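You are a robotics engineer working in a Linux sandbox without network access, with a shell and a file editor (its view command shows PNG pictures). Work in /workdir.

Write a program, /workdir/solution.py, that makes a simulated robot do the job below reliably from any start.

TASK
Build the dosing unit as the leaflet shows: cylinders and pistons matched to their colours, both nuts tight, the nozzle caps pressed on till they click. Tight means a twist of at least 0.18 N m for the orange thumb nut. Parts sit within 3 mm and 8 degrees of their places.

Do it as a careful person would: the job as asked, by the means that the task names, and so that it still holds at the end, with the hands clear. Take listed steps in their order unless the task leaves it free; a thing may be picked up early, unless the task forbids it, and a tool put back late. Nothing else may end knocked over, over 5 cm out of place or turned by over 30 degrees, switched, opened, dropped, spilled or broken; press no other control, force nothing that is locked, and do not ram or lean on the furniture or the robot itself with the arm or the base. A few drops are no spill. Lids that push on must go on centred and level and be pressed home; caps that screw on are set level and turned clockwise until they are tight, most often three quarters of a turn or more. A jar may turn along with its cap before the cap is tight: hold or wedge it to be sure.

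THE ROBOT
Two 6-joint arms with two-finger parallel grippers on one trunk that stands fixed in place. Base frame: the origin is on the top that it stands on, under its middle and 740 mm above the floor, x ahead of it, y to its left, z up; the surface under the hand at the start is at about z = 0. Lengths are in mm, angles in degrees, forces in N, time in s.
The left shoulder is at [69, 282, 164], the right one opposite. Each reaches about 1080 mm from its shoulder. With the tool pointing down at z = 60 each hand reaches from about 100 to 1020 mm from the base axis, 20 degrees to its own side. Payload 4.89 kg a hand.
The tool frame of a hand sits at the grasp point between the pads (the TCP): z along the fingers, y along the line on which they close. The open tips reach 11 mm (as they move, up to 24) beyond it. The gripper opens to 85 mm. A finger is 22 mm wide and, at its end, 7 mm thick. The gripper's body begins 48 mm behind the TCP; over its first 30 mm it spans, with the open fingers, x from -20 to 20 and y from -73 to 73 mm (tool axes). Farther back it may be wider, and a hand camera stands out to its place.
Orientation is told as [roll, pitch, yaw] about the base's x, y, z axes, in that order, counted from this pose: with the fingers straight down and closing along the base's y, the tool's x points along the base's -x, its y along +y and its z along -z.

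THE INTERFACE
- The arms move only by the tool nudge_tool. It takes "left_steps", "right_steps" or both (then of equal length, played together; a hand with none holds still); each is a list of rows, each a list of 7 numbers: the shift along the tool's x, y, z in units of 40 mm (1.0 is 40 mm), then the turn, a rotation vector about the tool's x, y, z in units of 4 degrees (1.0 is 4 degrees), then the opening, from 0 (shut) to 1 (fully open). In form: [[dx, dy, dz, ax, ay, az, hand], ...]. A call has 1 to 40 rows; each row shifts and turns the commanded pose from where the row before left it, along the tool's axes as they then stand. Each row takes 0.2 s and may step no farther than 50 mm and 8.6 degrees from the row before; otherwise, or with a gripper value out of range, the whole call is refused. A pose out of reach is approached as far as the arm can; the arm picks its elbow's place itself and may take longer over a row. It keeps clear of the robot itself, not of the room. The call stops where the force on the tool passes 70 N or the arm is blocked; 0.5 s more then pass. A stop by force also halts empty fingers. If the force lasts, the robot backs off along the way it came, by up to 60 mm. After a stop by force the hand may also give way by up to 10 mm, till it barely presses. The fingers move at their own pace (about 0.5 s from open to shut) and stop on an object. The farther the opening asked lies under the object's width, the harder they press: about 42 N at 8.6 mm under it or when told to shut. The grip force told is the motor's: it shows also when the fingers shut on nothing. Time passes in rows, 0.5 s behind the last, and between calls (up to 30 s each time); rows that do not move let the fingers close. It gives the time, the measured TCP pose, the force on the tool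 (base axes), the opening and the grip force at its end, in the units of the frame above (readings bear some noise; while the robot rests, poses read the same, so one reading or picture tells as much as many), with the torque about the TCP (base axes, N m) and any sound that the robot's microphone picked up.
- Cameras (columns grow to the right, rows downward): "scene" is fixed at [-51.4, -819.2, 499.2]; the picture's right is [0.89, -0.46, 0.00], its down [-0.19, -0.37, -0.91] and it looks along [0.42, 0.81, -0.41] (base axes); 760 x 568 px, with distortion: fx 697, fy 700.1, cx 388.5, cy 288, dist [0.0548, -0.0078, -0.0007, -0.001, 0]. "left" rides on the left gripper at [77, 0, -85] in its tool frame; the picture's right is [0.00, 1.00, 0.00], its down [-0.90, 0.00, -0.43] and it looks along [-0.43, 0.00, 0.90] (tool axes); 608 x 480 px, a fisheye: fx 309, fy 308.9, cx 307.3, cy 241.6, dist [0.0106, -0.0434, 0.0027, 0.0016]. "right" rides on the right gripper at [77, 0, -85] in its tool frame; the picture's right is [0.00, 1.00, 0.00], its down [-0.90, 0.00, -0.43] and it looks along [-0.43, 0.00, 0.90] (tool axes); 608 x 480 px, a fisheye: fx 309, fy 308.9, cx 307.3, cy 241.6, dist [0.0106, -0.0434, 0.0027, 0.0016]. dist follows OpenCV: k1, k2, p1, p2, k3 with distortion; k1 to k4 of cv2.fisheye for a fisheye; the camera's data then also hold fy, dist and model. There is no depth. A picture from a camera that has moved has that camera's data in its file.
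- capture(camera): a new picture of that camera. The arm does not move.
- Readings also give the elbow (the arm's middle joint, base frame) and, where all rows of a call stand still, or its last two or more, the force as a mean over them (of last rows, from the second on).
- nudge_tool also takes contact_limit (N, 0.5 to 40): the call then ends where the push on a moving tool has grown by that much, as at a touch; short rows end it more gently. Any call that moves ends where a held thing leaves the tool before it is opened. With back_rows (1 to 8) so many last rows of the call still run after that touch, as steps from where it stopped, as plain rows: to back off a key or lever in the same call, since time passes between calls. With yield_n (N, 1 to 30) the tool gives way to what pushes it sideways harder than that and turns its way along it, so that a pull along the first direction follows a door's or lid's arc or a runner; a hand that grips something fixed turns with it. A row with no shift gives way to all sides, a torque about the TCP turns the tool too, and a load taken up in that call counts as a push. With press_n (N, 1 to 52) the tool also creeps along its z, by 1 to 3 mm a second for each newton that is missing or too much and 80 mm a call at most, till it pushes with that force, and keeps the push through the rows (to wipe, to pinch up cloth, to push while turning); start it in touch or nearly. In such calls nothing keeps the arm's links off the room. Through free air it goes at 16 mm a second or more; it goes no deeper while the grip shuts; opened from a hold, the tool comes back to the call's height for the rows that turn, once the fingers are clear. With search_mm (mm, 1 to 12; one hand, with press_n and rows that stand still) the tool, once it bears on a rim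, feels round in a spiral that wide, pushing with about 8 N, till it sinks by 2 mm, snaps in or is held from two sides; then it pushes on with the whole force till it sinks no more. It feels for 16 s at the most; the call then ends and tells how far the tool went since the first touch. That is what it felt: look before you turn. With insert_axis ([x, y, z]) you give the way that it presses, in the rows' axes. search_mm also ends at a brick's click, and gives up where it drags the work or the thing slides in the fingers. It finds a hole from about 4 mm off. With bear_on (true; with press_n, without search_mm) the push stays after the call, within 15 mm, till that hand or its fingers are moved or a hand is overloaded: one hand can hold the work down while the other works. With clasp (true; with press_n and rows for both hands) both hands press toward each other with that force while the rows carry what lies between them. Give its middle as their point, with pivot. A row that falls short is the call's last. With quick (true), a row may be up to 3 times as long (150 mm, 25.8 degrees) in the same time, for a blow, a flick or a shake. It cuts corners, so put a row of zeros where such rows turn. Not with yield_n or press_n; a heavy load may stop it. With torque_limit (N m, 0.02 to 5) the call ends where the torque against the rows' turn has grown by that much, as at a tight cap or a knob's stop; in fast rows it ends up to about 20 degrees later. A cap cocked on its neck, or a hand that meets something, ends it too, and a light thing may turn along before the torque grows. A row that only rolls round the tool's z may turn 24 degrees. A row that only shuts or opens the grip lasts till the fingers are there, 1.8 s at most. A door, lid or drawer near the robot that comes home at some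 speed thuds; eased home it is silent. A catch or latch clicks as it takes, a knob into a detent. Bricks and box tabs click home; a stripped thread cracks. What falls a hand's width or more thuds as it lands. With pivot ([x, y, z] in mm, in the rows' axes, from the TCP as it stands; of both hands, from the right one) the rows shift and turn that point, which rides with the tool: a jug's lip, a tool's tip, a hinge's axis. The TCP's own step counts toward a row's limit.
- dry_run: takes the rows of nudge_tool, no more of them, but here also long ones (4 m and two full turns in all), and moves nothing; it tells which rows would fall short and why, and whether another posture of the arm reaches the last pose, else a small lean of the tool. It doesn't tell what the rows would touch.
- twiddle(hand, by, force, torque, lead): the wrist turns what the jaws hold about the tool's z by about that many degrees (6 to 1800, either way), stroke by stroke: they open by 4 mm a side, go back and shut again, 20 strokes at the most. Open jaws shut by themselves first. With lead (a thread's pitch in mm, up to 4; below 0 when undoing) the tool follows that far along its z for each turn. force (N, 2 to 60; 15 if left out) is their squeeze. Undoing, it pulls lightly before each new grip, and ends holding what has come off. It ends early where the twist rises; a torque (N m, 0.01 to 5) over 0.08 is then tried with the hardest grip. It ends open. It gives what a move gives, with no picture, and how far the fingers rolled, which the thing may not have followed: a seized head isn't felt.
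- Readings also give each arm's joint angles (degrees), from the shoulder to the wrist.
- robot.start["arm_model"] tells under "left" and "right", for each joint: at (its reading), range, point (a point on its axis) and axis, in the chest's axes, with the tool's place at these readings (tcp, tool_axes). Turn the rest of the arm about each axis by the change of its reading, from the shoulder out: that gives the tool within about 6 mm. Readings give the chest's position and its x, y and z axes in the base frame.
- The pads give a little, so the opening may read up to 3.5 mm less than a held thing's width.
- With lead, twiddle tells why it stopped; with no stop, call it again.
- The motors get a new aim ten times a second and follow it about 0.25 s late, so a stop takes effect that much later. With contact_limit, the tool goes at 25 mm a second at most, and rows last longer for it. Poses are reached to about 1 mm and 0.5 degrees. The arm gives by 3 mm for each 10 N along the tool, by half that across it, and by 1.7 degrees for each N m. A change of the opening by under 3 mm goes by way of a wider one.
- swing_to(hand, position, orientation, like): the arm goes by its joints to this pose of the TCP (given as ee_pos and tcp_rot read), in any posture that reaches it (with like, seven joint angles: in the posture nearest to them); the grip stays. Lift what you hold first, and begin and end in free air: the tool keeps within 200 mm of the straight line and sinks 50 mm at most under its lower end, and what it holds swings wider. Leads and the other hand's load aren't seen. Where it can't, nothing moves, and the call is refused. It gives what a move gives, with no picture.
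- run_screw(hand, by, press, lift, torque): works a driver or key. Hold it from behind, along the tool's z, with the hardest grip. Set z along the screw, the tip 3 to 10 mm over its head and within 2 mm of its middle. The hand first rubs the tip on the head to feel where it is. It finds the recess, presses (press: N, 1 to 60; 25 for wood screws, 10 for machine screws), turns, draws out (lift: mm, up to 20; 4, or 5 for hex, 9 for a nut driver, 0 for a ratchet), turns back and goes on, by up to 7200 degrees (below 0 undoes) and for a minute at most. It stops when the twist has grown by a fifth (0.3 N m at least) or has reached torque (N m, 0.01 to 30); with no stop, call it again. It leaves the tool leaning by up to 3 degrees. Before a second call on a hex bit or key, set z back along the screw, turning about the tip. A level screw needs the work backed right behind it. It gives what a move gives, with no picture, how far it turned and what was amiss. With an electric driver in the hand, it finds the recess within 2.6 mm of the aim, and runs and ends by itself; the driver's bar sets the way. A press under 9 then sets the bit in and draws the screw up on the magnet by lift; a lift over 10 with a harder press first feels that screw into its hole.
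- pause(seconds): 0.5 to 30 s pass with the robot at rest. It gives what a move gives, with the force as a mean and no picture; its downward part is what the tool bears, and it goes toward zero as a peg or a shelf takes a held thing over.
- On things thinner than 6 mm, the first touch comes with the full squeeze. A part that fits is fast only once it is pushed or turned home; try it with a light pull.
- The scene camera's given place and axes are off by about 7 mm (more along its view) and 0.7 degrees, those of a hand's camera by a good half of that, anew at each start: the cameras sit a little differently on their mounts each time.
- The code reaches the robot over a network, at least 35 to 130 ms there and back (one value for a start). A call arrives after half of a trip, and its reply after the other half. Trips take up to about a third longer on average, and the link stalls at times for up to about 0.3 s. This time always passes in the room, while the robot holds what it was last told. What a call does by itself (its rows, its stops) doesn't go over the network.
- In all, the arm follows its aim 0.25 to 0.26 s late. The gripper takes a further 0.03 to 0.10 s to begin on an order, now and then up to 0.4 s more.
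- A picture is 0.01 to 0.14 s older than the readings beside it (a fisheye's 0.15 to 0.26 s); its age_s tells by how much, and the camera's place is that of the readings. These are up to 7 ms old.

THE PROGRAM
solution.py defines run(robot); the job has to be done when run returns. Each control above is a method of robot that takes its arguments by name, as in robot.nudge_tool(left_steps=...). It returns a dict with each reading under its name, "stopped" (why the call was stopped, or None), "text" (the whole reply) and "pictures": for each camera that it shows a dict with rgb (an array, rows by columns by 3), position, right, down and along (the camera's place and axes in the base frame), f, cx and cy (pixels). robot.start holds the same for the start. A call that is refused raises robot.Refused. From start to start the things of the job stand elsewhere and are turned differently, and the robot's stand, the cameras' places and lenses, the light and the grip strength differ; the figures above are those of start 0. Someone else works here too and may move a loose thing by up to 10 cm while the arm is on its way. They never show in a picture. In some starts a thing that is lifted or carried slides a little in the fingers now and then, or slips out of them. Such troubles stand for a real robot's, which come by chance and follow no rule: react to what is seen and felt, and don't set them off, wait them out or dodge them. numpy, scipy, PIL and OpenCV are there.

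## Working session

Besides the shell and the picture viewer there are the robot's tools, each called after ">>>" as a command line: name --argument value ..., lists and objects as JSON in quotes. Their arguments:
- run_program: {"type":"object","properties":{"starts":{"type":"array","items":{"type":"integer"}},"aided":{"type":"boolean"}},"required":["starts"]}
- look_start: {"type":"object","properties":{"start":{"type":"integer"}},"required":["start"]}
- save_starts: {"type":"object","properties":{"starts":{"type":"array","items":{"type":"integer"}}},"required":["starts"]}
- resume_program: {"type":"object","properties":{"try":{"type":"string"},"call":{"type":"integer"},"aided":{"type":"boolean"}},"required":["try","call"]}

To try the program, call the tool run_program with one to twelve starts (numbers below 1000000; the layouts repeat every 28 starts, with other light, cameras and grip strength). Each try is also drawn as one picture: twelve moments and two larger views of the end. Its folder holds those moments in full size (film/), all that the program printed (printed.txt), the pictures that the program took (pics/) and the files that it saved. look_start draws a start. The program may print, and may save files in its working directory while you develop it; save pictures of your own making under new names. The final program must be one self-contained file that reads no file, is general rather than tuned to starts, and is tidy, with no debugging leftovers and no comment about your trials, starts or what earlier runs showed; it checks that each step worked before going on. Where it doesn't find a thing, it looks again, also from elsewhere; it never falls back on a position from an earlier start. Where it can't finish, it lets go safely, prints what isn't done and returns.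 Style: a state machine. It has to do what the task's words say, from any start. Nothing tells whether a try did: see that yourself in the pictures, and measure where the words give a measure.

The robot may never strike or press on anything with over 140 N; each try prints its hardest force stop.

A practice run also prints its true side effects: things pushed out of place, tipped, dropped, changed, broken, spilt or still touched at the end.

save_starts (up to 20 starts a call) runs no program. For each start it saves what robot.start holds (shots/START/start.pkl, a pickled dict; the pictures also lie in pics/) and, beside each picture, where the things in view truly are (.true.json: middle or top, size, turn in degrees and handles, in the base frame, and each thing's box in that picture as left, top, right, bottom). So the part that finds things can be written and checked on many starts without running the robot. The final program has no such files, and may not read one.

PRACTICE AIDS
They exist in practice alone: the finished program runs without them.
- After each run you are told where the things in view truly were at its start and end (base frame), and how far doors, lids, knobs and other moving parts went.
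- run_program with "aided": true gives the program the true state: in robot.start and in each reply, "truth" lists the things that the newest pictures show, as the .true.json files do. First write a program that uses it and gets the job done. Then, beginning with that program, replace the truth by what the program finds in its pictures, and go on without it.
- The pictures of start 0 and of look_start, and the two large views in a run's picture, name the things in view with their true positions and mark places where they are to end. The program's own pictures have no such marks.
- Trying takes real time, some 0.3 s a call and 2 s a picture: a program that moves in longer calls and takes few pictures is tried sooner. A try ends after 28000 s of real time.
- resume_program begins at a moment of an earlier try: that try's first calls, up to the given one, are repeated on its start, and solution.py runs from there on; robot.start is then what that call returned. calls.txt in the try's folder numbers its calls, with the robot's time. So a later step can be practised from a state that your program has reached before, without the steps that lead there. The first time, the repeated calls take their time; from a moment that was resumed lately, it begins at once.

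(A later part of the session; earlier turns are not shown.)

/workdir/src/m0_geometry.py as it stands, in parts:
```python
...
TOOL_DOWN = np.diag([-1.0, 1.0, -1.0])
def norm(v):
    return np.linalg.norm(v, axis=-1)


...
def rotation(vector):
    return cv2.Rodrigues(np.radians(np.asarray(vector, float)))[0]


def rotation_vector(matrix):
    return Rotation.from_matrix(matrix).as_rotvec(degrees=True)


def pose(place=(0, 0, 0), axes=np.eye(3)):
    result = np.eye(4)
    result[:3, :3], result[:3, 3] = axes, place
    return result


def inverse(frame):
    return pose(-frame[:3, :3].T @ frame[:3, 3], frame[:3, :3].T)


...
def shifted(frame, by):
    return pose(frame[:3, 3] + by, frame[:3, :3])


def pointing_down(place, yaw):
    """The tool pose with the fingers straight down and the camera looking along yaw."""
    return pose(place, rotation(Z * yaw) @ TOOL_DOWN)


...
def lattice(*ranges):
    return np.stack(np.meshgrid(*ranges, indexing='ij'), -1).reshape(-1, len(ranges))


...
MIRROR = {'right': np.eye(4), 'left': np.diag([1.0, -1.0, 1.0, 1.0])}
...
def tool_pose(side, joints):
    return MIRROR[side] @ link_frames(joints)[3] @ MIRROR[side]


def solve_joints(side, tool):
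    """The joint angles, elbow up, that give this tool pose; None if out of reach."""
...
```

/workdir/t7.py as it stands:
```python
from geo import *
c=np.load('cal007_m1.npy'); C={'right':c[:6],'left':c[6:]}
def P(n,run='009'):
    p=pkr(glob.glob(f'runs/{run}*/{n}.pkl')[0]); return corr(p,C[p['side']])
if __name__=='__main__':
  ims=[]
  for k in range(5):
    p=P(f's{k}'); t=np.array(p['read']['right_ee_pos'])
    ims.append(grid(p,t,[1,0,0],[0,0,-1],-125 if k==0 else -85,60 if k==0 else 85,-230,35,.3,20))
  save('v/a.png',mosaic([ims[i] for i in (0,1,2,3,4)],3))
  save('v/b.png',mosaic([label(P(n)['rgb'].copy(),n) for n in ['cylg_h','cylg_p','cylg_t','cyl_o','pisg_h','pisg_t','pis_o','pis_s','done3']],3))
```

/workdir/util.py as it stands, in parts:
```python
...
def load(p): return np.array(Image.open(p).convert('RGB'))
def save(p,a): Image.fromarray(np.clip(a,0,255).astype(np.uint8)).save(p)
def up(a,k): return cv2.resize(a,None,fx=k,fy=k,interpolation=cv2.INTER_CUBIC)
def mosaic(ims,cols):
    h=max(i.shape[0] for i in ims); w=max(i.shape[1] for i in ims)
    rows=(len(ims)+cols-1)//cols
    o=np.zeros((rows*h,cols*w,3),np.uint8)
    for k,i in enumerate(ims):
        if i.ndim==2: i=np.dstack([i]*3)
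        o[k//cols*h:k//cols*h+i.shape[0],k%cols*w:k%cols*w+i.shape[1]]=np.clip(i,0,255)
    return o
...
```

```bash
cd /workdir && python3 t7.py && python3 -c "
from t7 import *
for k in range(5):
    p=P(f's{k}'); print(p['read']['right_ee_pos'],p['read']['right_tcp_rot'],p['read']['right_finger_gap'],p['position'])
exec(open('src/m0_geometry.py').read())
w=0
for i in list(range(29))+[33,41,61,69,1005]:
    d=pickle.load(open(f'shots/{i}/start.pkl','rb'))
    for s in ('left','right'):
        q=np.delete(d[s+'_joint angles'],2); w=max(w,norm(tool_pose(s,q)[:3,3]-d[s+'_ee_pos']))
print(w)
"
```

```text
[449.8, -121.1, 329.4] [0.0, 0.0, 0.0] 24.9 [447.197 118.499 399.945]
[450.0, -120.3, 330.9] [0.2, 0.0, 89.8] 24.9 [447.197 118.399 399.945]
[450.0, -120.3, 330.9] [0.2, 0.0, 89.8] 85.4 [447.197 118.399 399.945]
[450.0, -120.3, 330.8] [0.2, 0.0, 89.8] 0.1 [447.197 118.399 399.945]
[449.9, -120.3, 330.7] [0.2, 0.0, 89.8] 46.9 [447.197 118.399 399.945]
1.0576117401286318
```

View /workdir/v/a.png

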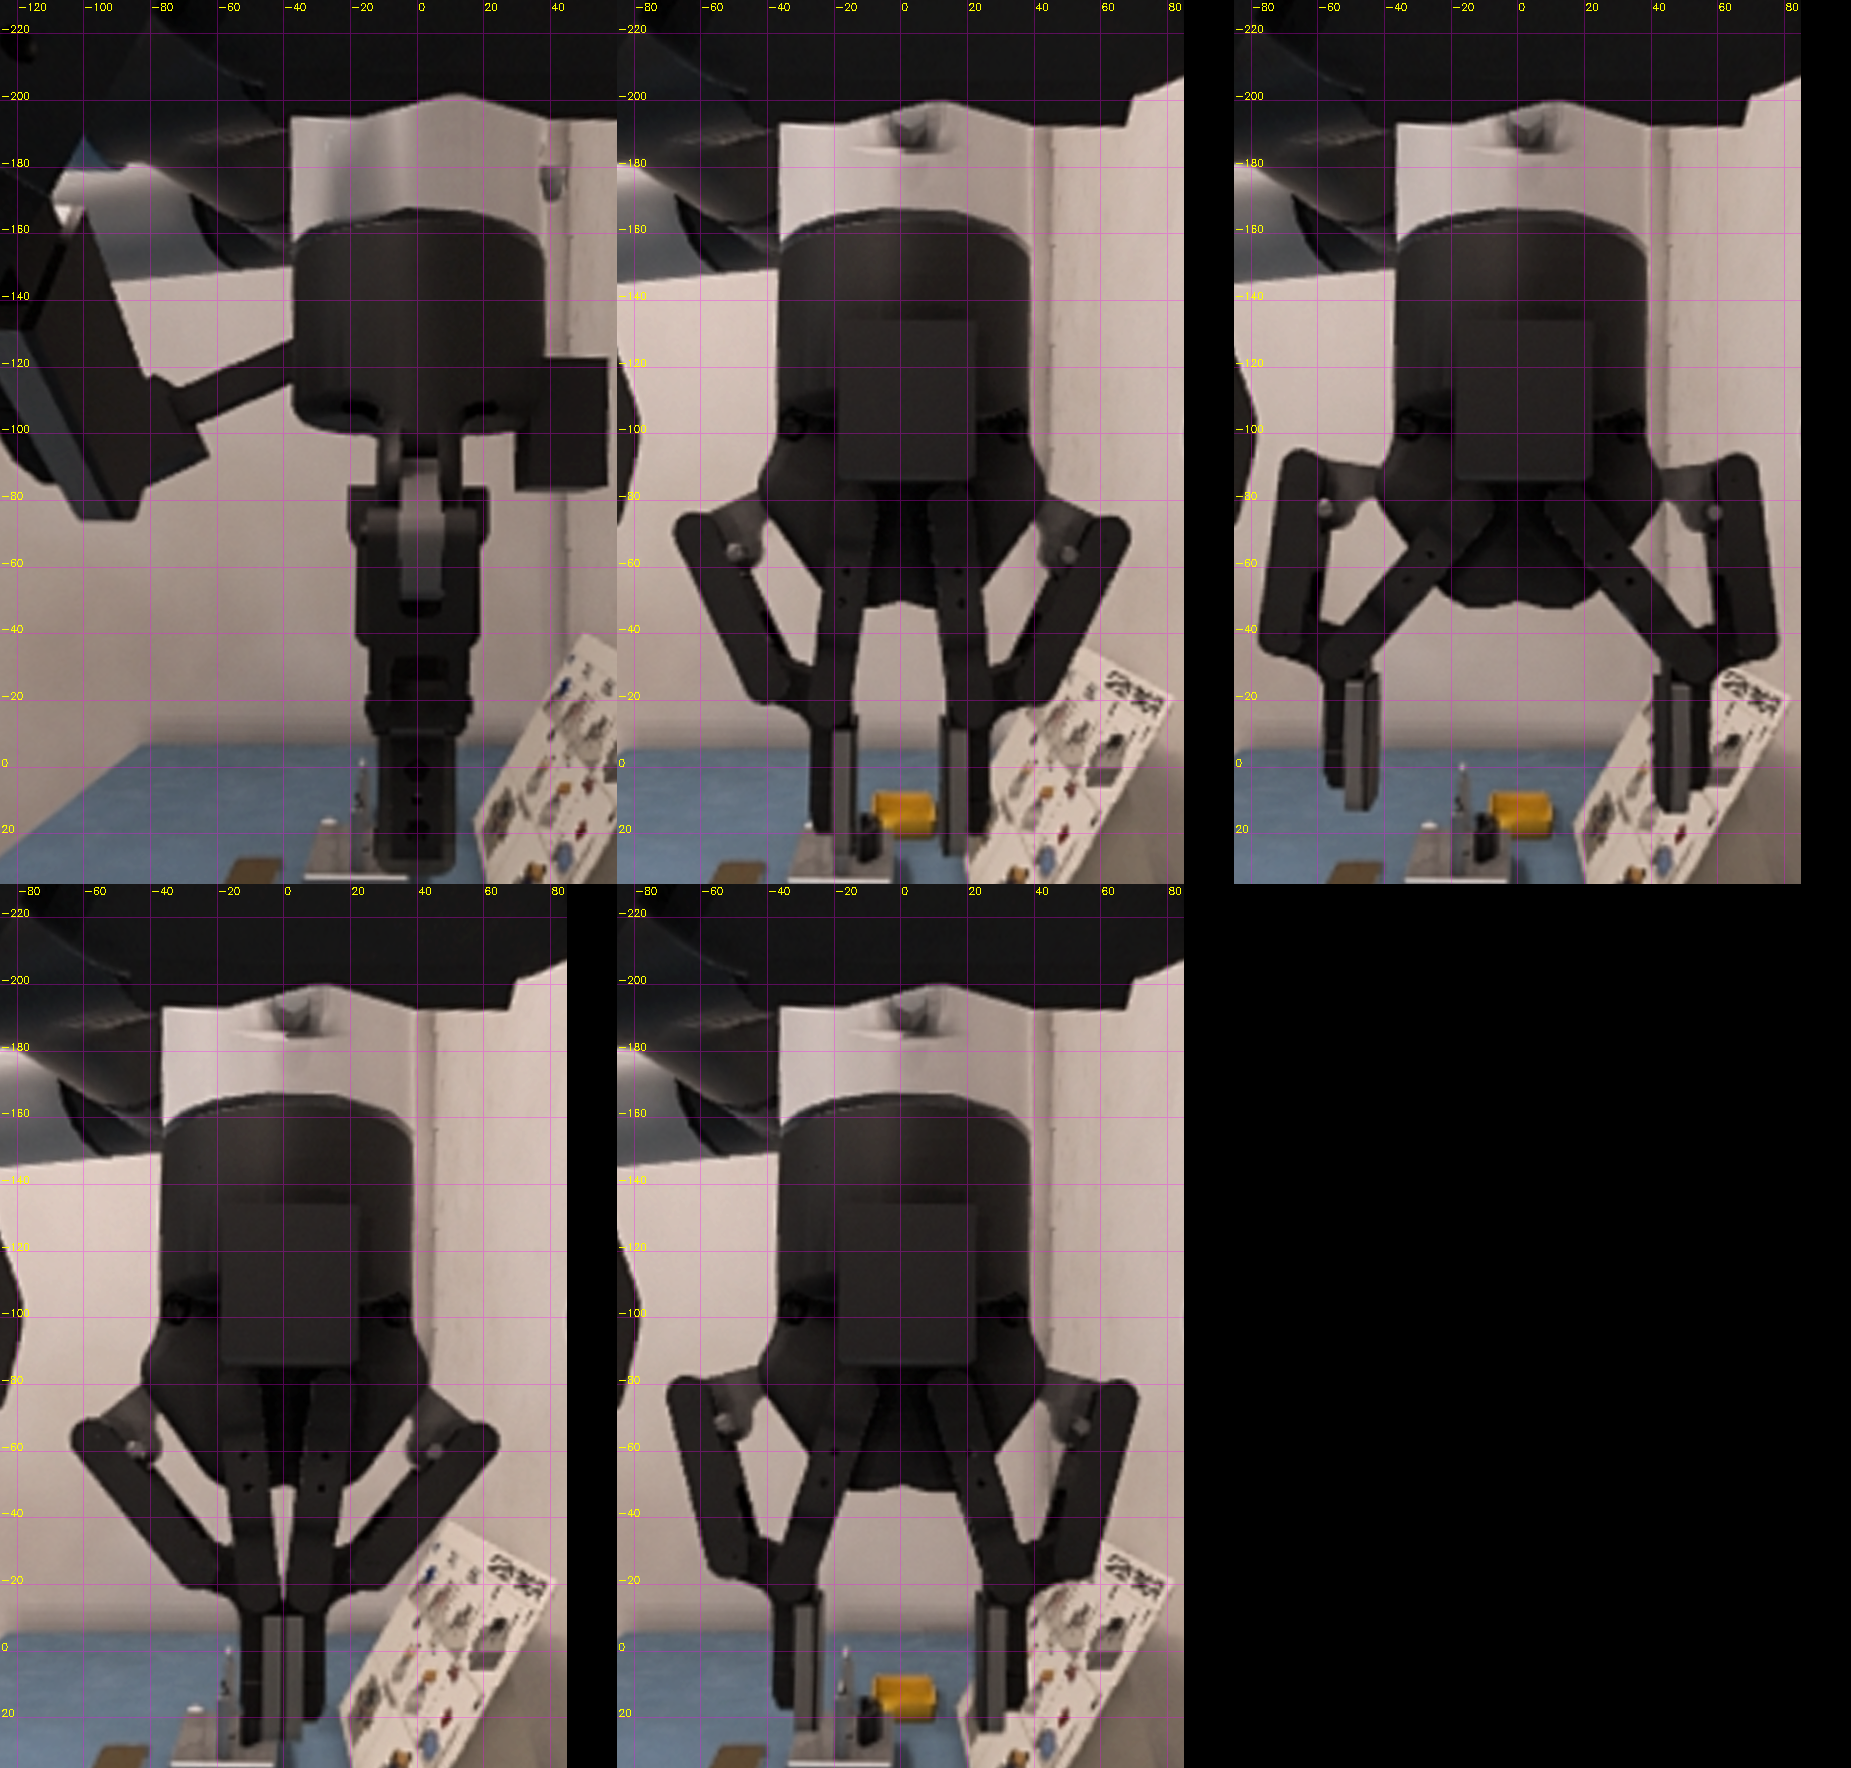

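```bash
cd /workdir && cat > src/m1_camera.py <<'EOF'


# ---------------------------------------------------------------- cameras

CAMERA_MOUNT = pose([77.0, 0.0, -85.0], rotation(-Y * 25.5) @ rotation(Z * 90))
MAT, GREY, DARK, YELLOW, GREEN, RED, ORANGE, PURPLE, OTHER, HIDDEN = range(10)
COLOUR_NAMES = {YELLOW: 'yellow', GREEN: 'green', RED: 'red'}
MAT_TINT = np.array([0.78, 1.0, 1.19])


class Eye:
    """A hand camera: how it sits on its mount, and how it renders colour."""

    def __init__(self):
        self.correction = np.zeros(6)
        self.offsets = []
        self.gains = None

    @property
    def mount(self):
        return CAMERA_MOUNT @ pose(self.correction[:3], rotation(self.correction[3:]))

    def balance(self, rgb):
        """The picture with the colour cast taken out; the blue mat is the reference."""
        image = rgb.astype(np.float32)
        red, green, blue = image[:280:3, ::3].reshape(-1, 3).T
        on_mat = (blue > 1.2 * red) & (green > 1.08 * red) & (blue > green) & (green > 45)
        if self.gains is None and on_mat.mean() > 0.3:
            tint = np.median([red[on_mat], blue[on_mat]] / green[on_mat], axis=1)
            self.gains = MAT_TINT / [tint[0], 1, tint[1]]
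        level = np.median(green[on_mat]) if on_mat.mean() > 0.05 else 120
        gains = np.ones(3) if self.gains is None else self.gains
        return image * (gains * 120 / level).astype(np.float32)


class View:
    """One picture of a hand camera, with the place it was taken from."""

    def __init__(self, eye, picture, tool_reading, gap):
        self.eye, self.gap = eye, gap
        self.focal = np.array([picture['f'], picture['fy']])
        self.middle = np.array([picture['cx'], picture['cy']])
        self.dist = picture['dist']
        axes = np.transpose([picture['right'], picture['down'], picture['along']])
        stated = pose(picture['position'], Rotation.from_matrix(axes).as_matrix())
        self.stated_tool = stated @ inverse(CAMERA_MOUNT)
        turn = rotation_vector(tool_reading[:3, :3] @ self.stated_tool[:3, :3].T)
        eye.offsets.append(np.r_[tool_reading[:3, 3] - self.stated_tool[:3, 3], turn])
        self.image = eye.balance(picture['rgb'])
        self.labels = self.classify()
        self.update()

    def update(self):
        """Takes over the eye's present calibration."""
        offset = np.median(self.eye.offsets, axis=0)
        self.tool = pose(self.stated_tool[:3, 3] + offset[:3],
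                         rotation(offset[3:]) @ self.stated_tool[:3, :3])
        self.frame = self.tool @ self.eye.mount
        self.origin = self.frame[:3, 3]

    def lens_gain(self, off_axis):
        return 1 + sum(k * off_axis ** (2 * n + 2) for n, k in enumerate(self.dist))

    def project(self, points):
        local = (np.asarray(points, float) - self.origin) @ self.frame[:3, :3]
        out = np.hypot(local[..., 0], local[..., 1]) + 1e-9
        off_axis = np.minimum(np.arctan2(out, local[..., 2]), 1.4)
        scale = off_axis * self.lens_gain(off_axis) / out
        return local[..., :2] * scale[..., None] * self.focal + self.middle

    def rays(self, pixels):
        flat = (np.asarray(pixels, float) - self.middle) / self.focal
        out = norm(flat) + 1e-9
        off_axis = out
        for _ in range(6):
            off_axis = out / self.lens_gain(off_axis)
        local = np.concatenate([flat * (np.sin(off_axis) / out)[..., None],
                                np.cos(off_axis)[..., None]], -1)
        return local @ self.frame[:3, :3].T

    def at_height(self, pixels, height):
        rays = self.rays(pixels)
        return self.origin + rays * ((height - self.origin[2]) / np.minimum(rays[..., 2:], -0.02))

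    def labels_at(self, points):
        pixels = np.rint(self.project(points)).astype(int)
        rows, columns = self.labels.shape
        return self.labels[np.clip(pixels[..., 1], 0, rows - 1), np.clip(pixels[..., 0], 0, columns - 1)]

    def classify(self):
        """Gives each pixel the label of its colour."""
        smooth = cv2.GaussianBlur(self.image, (0, 0), 0.6)
        hue, saturation, value = cv2.split(cv2.cvtColor(smooth, cv2.COLOR_RGB2HSV))
        labels = np.full(hue.shape, GREY, np.uint8)
        labels[value < 60] = DARK
        labels[(hue > 190) & (hue < 230) & (saturation > 0.2) & (value > 35)] = MAT
        vivid = (saturation > 0.42) & (value > 35)
        for label, low, high in ((RED, 0, 10), (ORANGE, 10, 33), (YELLOW, 33, 70), (GREEN, 90, 175),
                                 (PURPLE, 250, 300), (RED, 335, 361)):
            labels[vivid & (hue >= low) & (hue < high)] = label
        labels[[0, -1]] = labels[:, [0, -1]] = HIDDEN
        return labels
EOF
cat > src/dev_survey.py <<'EOF'

import json, time
LOG = None
def log(*a):
    global LOG
    if LOG is None: LOG = open('log.txt', 'w')
    print(*a, file=LOG, flush=True)

def find_rings(view):
    cells = lattice(np.arange(200, 620, 2.0), np.arange(-330, 270, 2.0), [28.0])
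    shape = (210, 300)
    labels = view.labels_at(cells).reshape(shape)
    r = np.hypot(*np.mgrid[-14:15, -14:15]) * 2
    ring = ((r > 17.5) & (r < 23)).astype(np.float32); rest = ((r < 15) | ((r > 25) & (r < 28))).astype(np.float32)
    k = ring / ring.sum() - rest / rest.sum()
    out = {}
    for c in COLOUR_NAMES:
        s = cv2.filter2D((labels == c).astype(np.float32), -1, k); i = s.argmax(); out[c] = (cells[i], s.max())
    return out

class A:
    def __init__(s, robot, side, sh):
        s.r, s.side, s.sh = robot, side, sh; s.eye = Eye(); s.aim = s.tool; s.open = 1.0
    @property
    def tool(s):
        d = s.sh['last']; return pose(d[s.side + '_ee_pos'], Rotation.from_euler('xyz', d[s.side + '_tcp_rot'], degrees=True).as_matrix() @ TOOL_DOWN)
    def go(s, T):
        q0, q1 = solve_joints(s.side, s.aim), solve_joints(s.side, T)
        if q1 is None: log('unreachable', T[:3, 3]); return False
        for n in range(1, 200):
            P = [tool_pose(s.side, q0 + (q1 - q0) * k / n) for k in range(n + 1)]
            D = [inverse(a) @ b for a, b in zip(P, P[1:])]
            if max(norm(d[:3, 3]) for d in D) < 49 and max(norm(rotation_vector(d[:3, :3])) for d in D) < 8.5: break
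        rows = [[*map(float, d[:3, 3] / 40), *map(float, rotation_vector(d[:3, :3]) / 4), s.open] for d in D] + [[0, 0, 0, 0, 0, 0, s.open]] * 2
        for i in range(0, len(rows), 40):
            s.sh['last'] = s.r.nudge_tool(**{s.side + '_steps': rows[i:i + 40]})
        s.aim = T
        if s.sh['last']['stopped'] or norm(s.tool[:3, 3] - T[:3, 3]) > 5: log('STOP', s.sh['last']['text']); s.aim = s.tool
        return True
    def look(s, tag):
        r = s.r.capture(camera=s.side); s.sh['n'] += 1
        v = View(s.eye, r['pictures'][s.side], s.tool, 85)
        print(json.dumps(dict(tag=tag, side=s.side, tool=s.tool.tolist(), gap=s.sh['last'][s.side + '_finger_gap'], t=s.sh['last']['t'], truth=r.get('truth'))), file=s.sh['meta'], flush=True)
        return v

def run(robot):
    t0 = time.time()
    sh = {'last': robot.start, 'n': 0, 'meta': open('meta.jsonl', 'w')}
    arms = {k: A(robot, k, sh) for k in ('left', 'right')}
    def M(a, T): return MIRROR[a.side] @ T @ MIRROR[a.side]
    park = pointing_down((400, -500, 400), -30)
    for a in arms.values(): a.go(shifted(a.aim, Z * (400 - a.aim[2, 3]))); a.go(M(a, park))
    for a in arms.values():
        views = []
        for p, y in [((330, -370, 330), 0), ((470, -340, 330), 0), ((470, -110, 330), 0), ((290, -90, 330), 0), ((210, -150, 330), -120)]:
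            a.go(M(a, pointing_down(p, y))); views.append(a.look('survey'))
        R = [find_rings(v) for v in views]; best = max(R, key=lambda r: min(s for _, s in r.values()))
        log(a.side, best); c = best[GREEN][0] * [1, 1, 0]
        if min(s for _, s in best.values()) < .4: continue
        s = 1 if a.side == 'right' else -1
        for off, z, y in [((0, 0), 240, -90), ((0, 0), 150, -90), ((-10, 0), 140, 0), ((0, 0), 150, 90)]:
            a.go(pointing_down(c + [*off, z], y * s)); a.look('ring')
        T = pose(c + [-80, 0, 190], rotation(-Y * 30) @ TOOL_DOWN); a.go(T); a.look('ring')
        a.go(pointing_down(c + [-80, 0, 330], 0)); a.go(M(a, park))
    log('time', sh['last']['t'], t0, time.time())
EOF
cat src/m0_geometry.py src/m1_camera.py src/dev_survey.py > solution.py
python3 -c "
from solution import *
import pickle
print(CAMERA_MOUNT.round(3))
for i in range(28):
    d=pickle.load(open(f'shots/{i}/start.pkl','rb'))
    sh={'last':d}; a=A(None,'right',sh); v=View(a.eye,d['pictures']['right'],a.tool,85); r=find_rings(v)
    print(i,np.round(a.eye.offsets[0],2),a.eye.gains,[(p[:2].tolist(),round(float(s),2)) for p,s in r.values()])
"
```

```text
[[  0.     -0.903  -0.431  77.   ]
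 [  1.      0.      0.      0.   ]
 [  0.     -0.431   0.903 -85.   ]
 [  0.      0.      0.      1.   ]]
0 [-0.6  -0.81  1.2  -0.02 -0.   -0.06] [0.95256639 1.         1.02280989] [([420.0, -164.0], 0.63), ([450.0, 260.0], 0.17), ([422.0, -56.0], 0.67)]
1 [-0.16 -0.93  1.25 -0.02  0.04  0.  ] [1.03779664 1.         0.97750004] [([424.0, -116.0], 0.62), ([316.0, 260.0], 0.12), ([424.0, -10.0], 0.59)]
2 [-0.36 -0.92  1.44  0.03 -0.03  0.03] [0.94595743 1.         0.99915098] [([328.0, -14.0], 0.9), ([326.0, 40.0], 0.59), ([328.0, 96.0], 0.74)]
3 [ 0.36 -0.92  1.25  0.08 -0.04 -0.03] [0.95549997 1.         1.01185625] [([426.0, -216.0], 0.23), ([200.0, -330.0], 0.0), ([506.0, -158.0], 0.16)]
4 [-1.03  0.69  1.56  0.06 -0.05  0.  ] [0.92682354 1.         1.06413461] [([378.0, -12.0], 0.94), ([378.0, 42.0], 0.71), ([378.0, 98.0], 0.93)]
5 [ 0.25 -0.66  1.24  0.02 -0.1   0.01] [0.93052629 1.         0.99993053] [([422.0, -112.0], 0.71), ([376.0, 154.0], 0.19), ([422.0, -2.0], 0.88)]
6 [ 0.27  0.6   1.06  0.08 -0.04 -0.01] [0.89617019 1.         1.06766351] [([422.0, -116.0], 0.76), ([422.0, -62.0], 0.21), ([422.0, -8.0], 0.81)]
7 [-0.94  0.09  1.35 -0.05 -0.04 -0.03] [0.89700003 1.         1.06135135] [([370.0, -62.0], 0.21), ([256.0, 184.0], 0.15), ([372.0, 48.0], 0.75)]
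8 [-0.17 -0.73  1.32  0.01 -0.09  0.04] [1.01581396 1.         0.97606742] [([320.0, -14.0], 0.52), ([346.0, -16.0], 0.21), ([320.0, 94.0], 0.81)]
9 [ 0.48 -0.51  1.29 -0.03  0.08  0.03] [0.92495574 1.         1.02114861] [([370.0, -114.0], 0.68), ([358.0, 184.0], 0.22), ([370.0, -4.0], 0.1)]
10 [-0.73 -0.07  1.26  0.07 -0.04  0.02] [0.99411763 1.         1.01690911] [([422.0, -118.0], 0.7), ([422.0, -64.0], 0.26), ([424.0, -10.0], 0.79)]
11 [ 0.05 -0.55  1.36  0.01  0.1   0.1 ] [0.9635294  1.         1.04662655] [([248.0, 266.0], 0.13), ([274.0, 110.0], 0.19), ([326.0, -58.0], 0.52)]
12 [-0.21  0.98  1.39  0.04  0.01  0.02] [0.95000002 1.         1.04720001] [([426.0, -164.0], 0.83), ([424.0, -110.0], 0.39), ([426.0, -56.0], 0.84)]
13 [-0.12  0.86  1.38  0.01  0.01 -0.12] [0.93145634 1.         1.08716049] [([372.0, -164.0], 0.54), ([200.0, -330.0], 0.0), ([548.0, 210.0], 0.17)]
14 [-0.09  0.94  0.82  0.03  0.06  0.15] [0.92444444 1.         1.03520328] [([424.0, -20.0], 0.96), ([424.0, 34.0], 0.66), ([424.0, 88.0], 0.91)]
15 [-0.06 -0.99  0.94 -0.05 -0.06 -0.05] [0.95271431 1.         1.05816192] [([448.0, 226.0], 0.16), ([438.0, 14.0], 0.02), ([376.0, 44.0], 0.22)]
16 [-0.58 -0.91  1.6   0.02 -0.08 -0.03] [0.88399999 1.         1.06582604] [([426.0, -114.0], 0.73), ([594.0, 268.0], 0.15), ([426.0, -6.0], 0.76)]
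17 [-0.71 -0.44  0.79 -0.03  0.01  0.  ] [0.9951724  1.         1.01472872] [([376.0, -166.0], 0.29), ([200.0, -330.0], 0.0), ([378.0, -60.0], 0.53)]
18 [ 0.31  0.61  0.91  0.01 -0.01 -0.08] [0.95105264 1.         1.01662255] [([416.0, -114.0], 0.72), ([450.0, 268.0], 0.24), ([418.0, -4.0], 0.75)]
19 [ 0.51 -0.32  1.41 -0.06 -0.01  0.05] [0.93234374 1.         1.0559155 ] [([372.0, -212.0], 0.63), ([372.0, -160.0], 0.27), ([372.0, -104.0], 0.77)]
20 [-1.09 -0.46  1.21 -0.06 -0.01 -0.06] [0.95952381 1.         1.00692312] [([426.0, -20.0], 0.6), ([424.0, 34.0], 0.11), ([426.0, 88.0], 0.78)]
21 [-0.54 -0.13  1.05 -0.05 -0.04  0.03] [0.96       1.         0.96115381] [([424.0, -216.0], 0.77), ([292.0, 190.0], 0.17), ([424.0, -108.0], 0.82)]
22 [ 0.33  0.55  1.33 -0.08 -0.02  0.06] [0.948866   1.         1.02265628] [([420.0, -160.0], 0.74), ([420.0, -106.0], 0.26), ([420.0, -50.0], 0.79)]
23 [ 0.68  0.11  1.17 -0.03 -0.05  0.04] [0.97280899 1.         0.99720666] [([428.0, -68.0], 0.54), ([584.0, -272.0], 0.12), ([428.0, 40.0], 0.52)]
24 [-1.14  0.09  0.96 -0.02  0.03  0.02] [0.93600002 1.         1.06225985] [([412.0, 212.0], 0.17), ([200.0, -330.0], 0.0), ([420.0, -4.0], 0.42)]
25 [ 0.61 -0.11  1.32  0.05  0.06  0.01] [0.96049584 1.         1.05074471] [([424.0, -14.0], 0.42), ([424.0, 38.0], 0.21), ([424.0, 92.0], 0.52)]
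26 [-0.98  0.41  1.6   0.04 -0.08  0.03] [0.94207794 1.         0.97552324] [([424.0, -120.0], 0.73), ([328.0, 120.0], 0.19), ([422.0, -10.0], 0.78)]
27 [-0.66  0.76  1.26  0.04  0.11 -0.01] [0.97280899 1.         0.99348625] [([372.0, -166.0], 0.75), ([372.0, -112.0], 0.3), ([372.0, -58.0], 0.69)]
```

```bash
cd /workdir && python3 -c "
from solution import *
import pickle,glob
np.set_printoptions(precision=2,suppress=True)
for f in sorted(glob.glob('runs/007_start0/g*.pkl')):
    D=pickle.load(open(f,'rb')); s=list(D['pictures'])[0]
    a=A(None,s,{'last':D['read']}); v=View(a.eye,D['pictures'][s],a.tool,85)
    print(f[-7:],s,D['read'][s+'_tcp_rot'],a.eye.offsets[0],a.eye.offsets[0][:3]@a.tool[:3,:3])
"
cat > dv.py <<'EOF'
from util import *
PAL=np.array([[70,110,150],[190,190,190],[20,20,20],[255,230,0],[0,200,0],[255,0,0],[255,130,0],[170,0,255],[0,255,255],[90,60,60]],np.uint8)
EOF
python3 -c "
from solution import *
from dv import *
ims=[]
for i in (1,9,20,25):
    d=pickle.load(open(f'shots/{i}/start.pkl','rb'))
    a=A(None,'right',{'last':d}); v=View(a.eye,d['pictures']['right'],a.tool,85)
    ims+=[up(v.image[:150,150:600],2),cv2.resize(PAL[v.labels][:150,150:600],None,fx=2,fy=2,interpolation=0)]
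save('v/a.png',mosaic(ims,2))
"
```

```text
g00.pkl right [0.0, 24.2, 0.2] [-0.28 -0.81  1.17 -0.03  0.05 -0.05] [ 0.73 -0.81 -0.95]
g01.pkl right [-4.8, 13.9, 88.9] [-0.39 -0.46  1.02  0.   -0.01 -0.05] [ 0.7   0.3  -0.91]
g02.pkl right [5.0, 13.7, -88.9] [-0.69 -0.5   1.25 -0.05  0.02 -0.1 ] [-0.17 -0.58 -1.38]
g03.pkl right [-0.1, 18.4, 179.9] [-0.54 -0.97  1.19 -0.04  0.04 -0.04] [-0.14  0.97 -1.3 ]
g04.pkl right [0.0, -11.0, 0.1] [-0.57 -0.76  0.9  -0.03 -0.03 -0.04] [ 0.39 -0.76 -0.99]
g05.pkl right [-6.1, -17.7, 92.0] [-0.49 -0.8   1.13  0.01  0.03 -0.07] [ 0.4   0.37 -1.36]
g06.pkl right [0.1, 25.3, 0.2] [-0.46 -0.72  1.26 -0.02 -0.02 -0.04] [ 0.95 -0.72 -0.95]
g07.pkl right [-0.1, 25.4, -0.2] [-0.56 -0.54  1.32 -0.03 -0.02 -0.08] [ 1.07 -0.55 -0.95]
g08.pkl right [-0.2, 73.7, -13.6] [-0.17 -0.64  0.89 -0.    0.03 -0.08] [ 0.86 -0.66 -0.23]
g09.pkl right [0.3, 81.3, 66.0] [-0.56 -0.12  0.87 -0.    0.   -0.09] [0.91 0.46 0.2 ]
g10.pkl left [-0.2, 24.4, -0.2] [-0.59  0.57  0.59 -0.01  0.04 -0.03] [ 0.78  0.57 -0.3 ]
g11.pkl left [5.0, 13.5, -88.6] [-0.73  0.58  0.72 -0.01  0.03 -0.02] [ 0.75 -0.66 -0.62]
g12.pkl left [0.0, 18.2, 180.0] [-0.69  0.78  0.49 -0.03 -0.01 -0.04] [-0.5  -0.78 -0.68]
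g13.pkl left [-0.1, 22.4, -0.1] [-0.56  0.61  0.44  0.   -0.02 -0.02] [ 0.69  0.61 -0.2 ]
g14.pkl left [179.3, 87.9, -90.9] [-0.9   1.07  0.43  0.    0.   -0.02] [ 0.47  0.9  -1.05]
g15.pkl left [-0.2, 0.0, 0.0] [-0.83  0.51  0.28 -0.05  0.02 -0.08] [ 0.83  0.51 -0.28]
g16.pkl left [-0.2, 0.0, 0.0] [-0.83  0.51  0.28 -0.05  0.02 -0.08] [ 0.83  0.51 -0.28]
g17.pkl left [-0.2, 0.0, 0.0] [-0.83  0.51  0.28 -0.05  0.02 -0.08] [ 0.83  0.51 -0.28]
g18.pkl left [-0.2, 0.0, 0.0] [-0.83  0.51  0.28 -0.05  0.02 -0.08] [ 0.83  0.51 -0.28]
g19.pkl left [-0.2, 0.0, 0.0] [-0.83  0.51  0.28 -0.05  0.02 -0.08] [ 0.83  0.51 -0.28]
```

View /workdir/v/a.png

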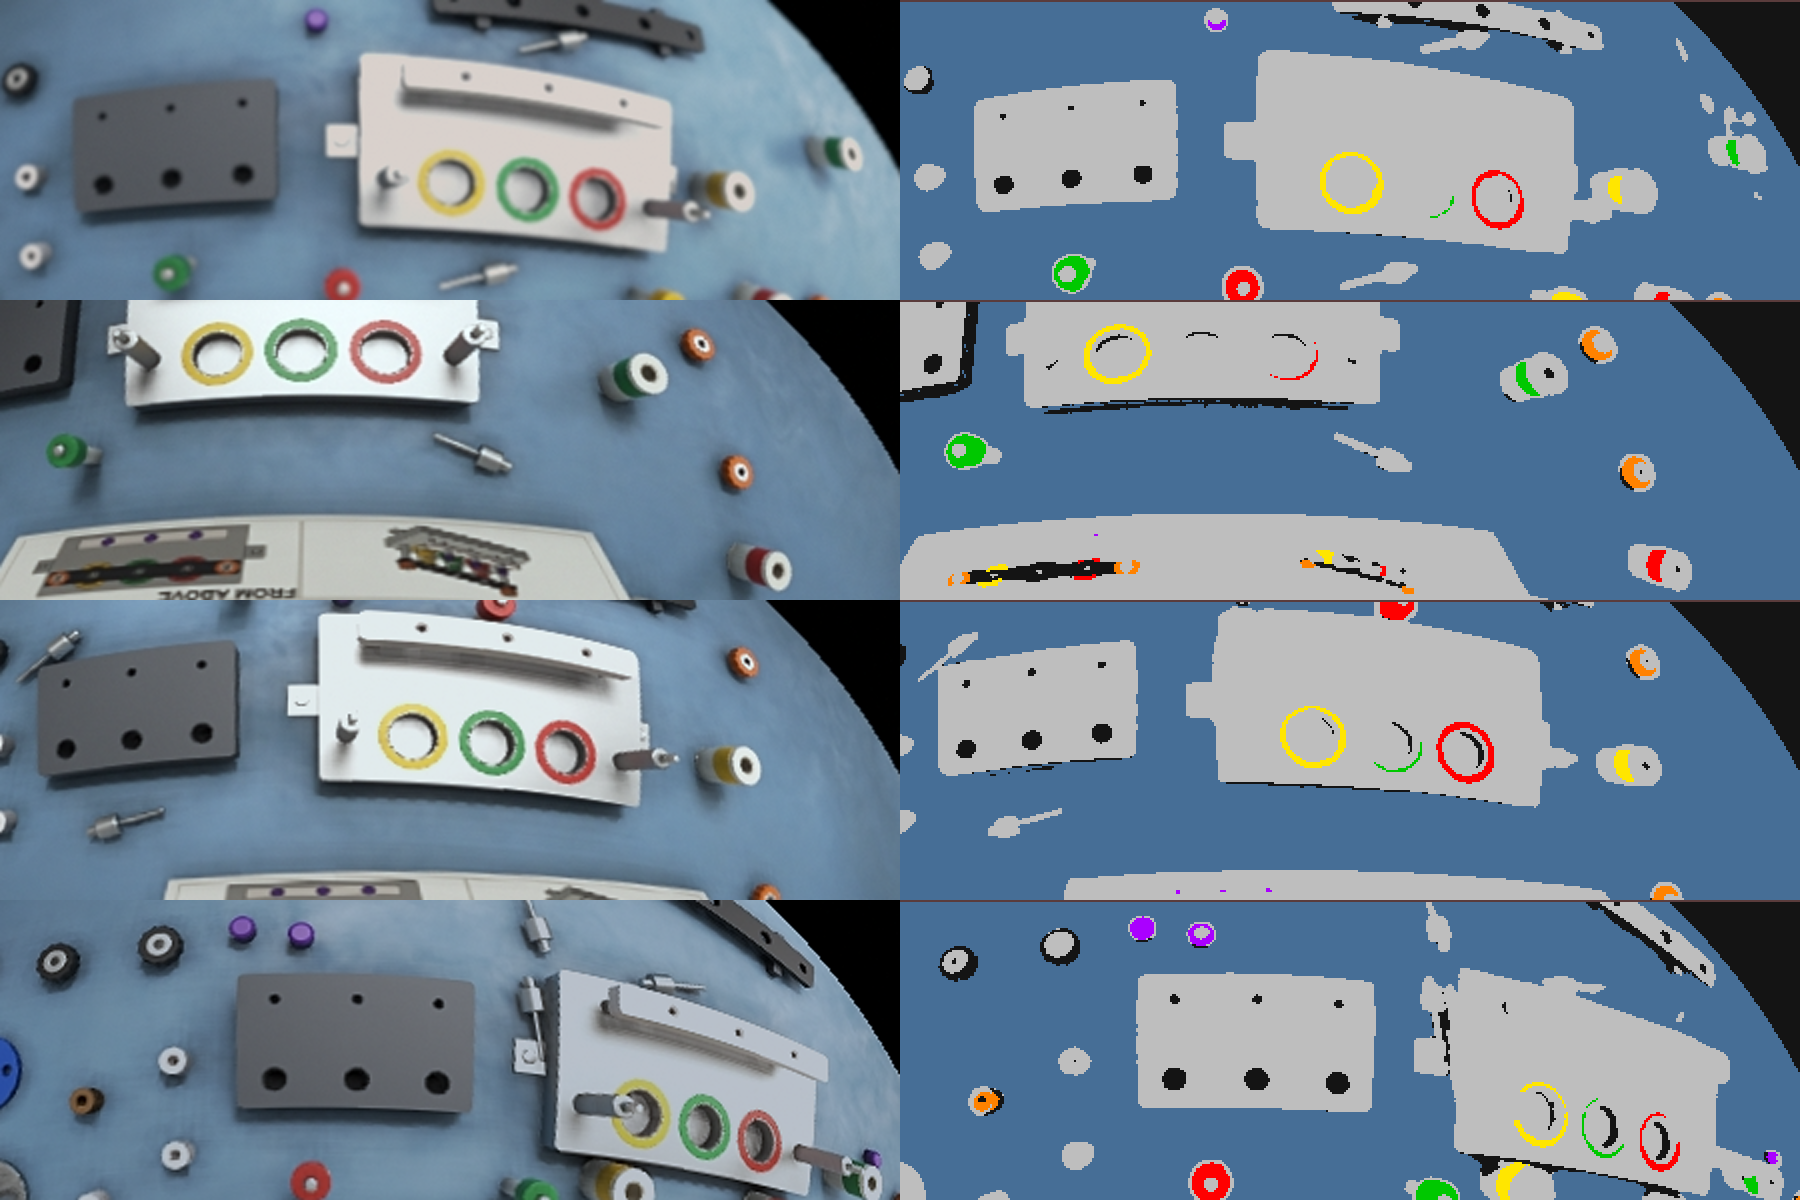

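```bash
cd /workdir && sed -i 's/vivid = (saturation > 0.42)/vivid = (saturation > 0.27)/' src/m1_camera.py && cat src/m0_geometry.py src/m1_camera.py src/dev_survey.py > solution.py
```

```text
(no output)
```

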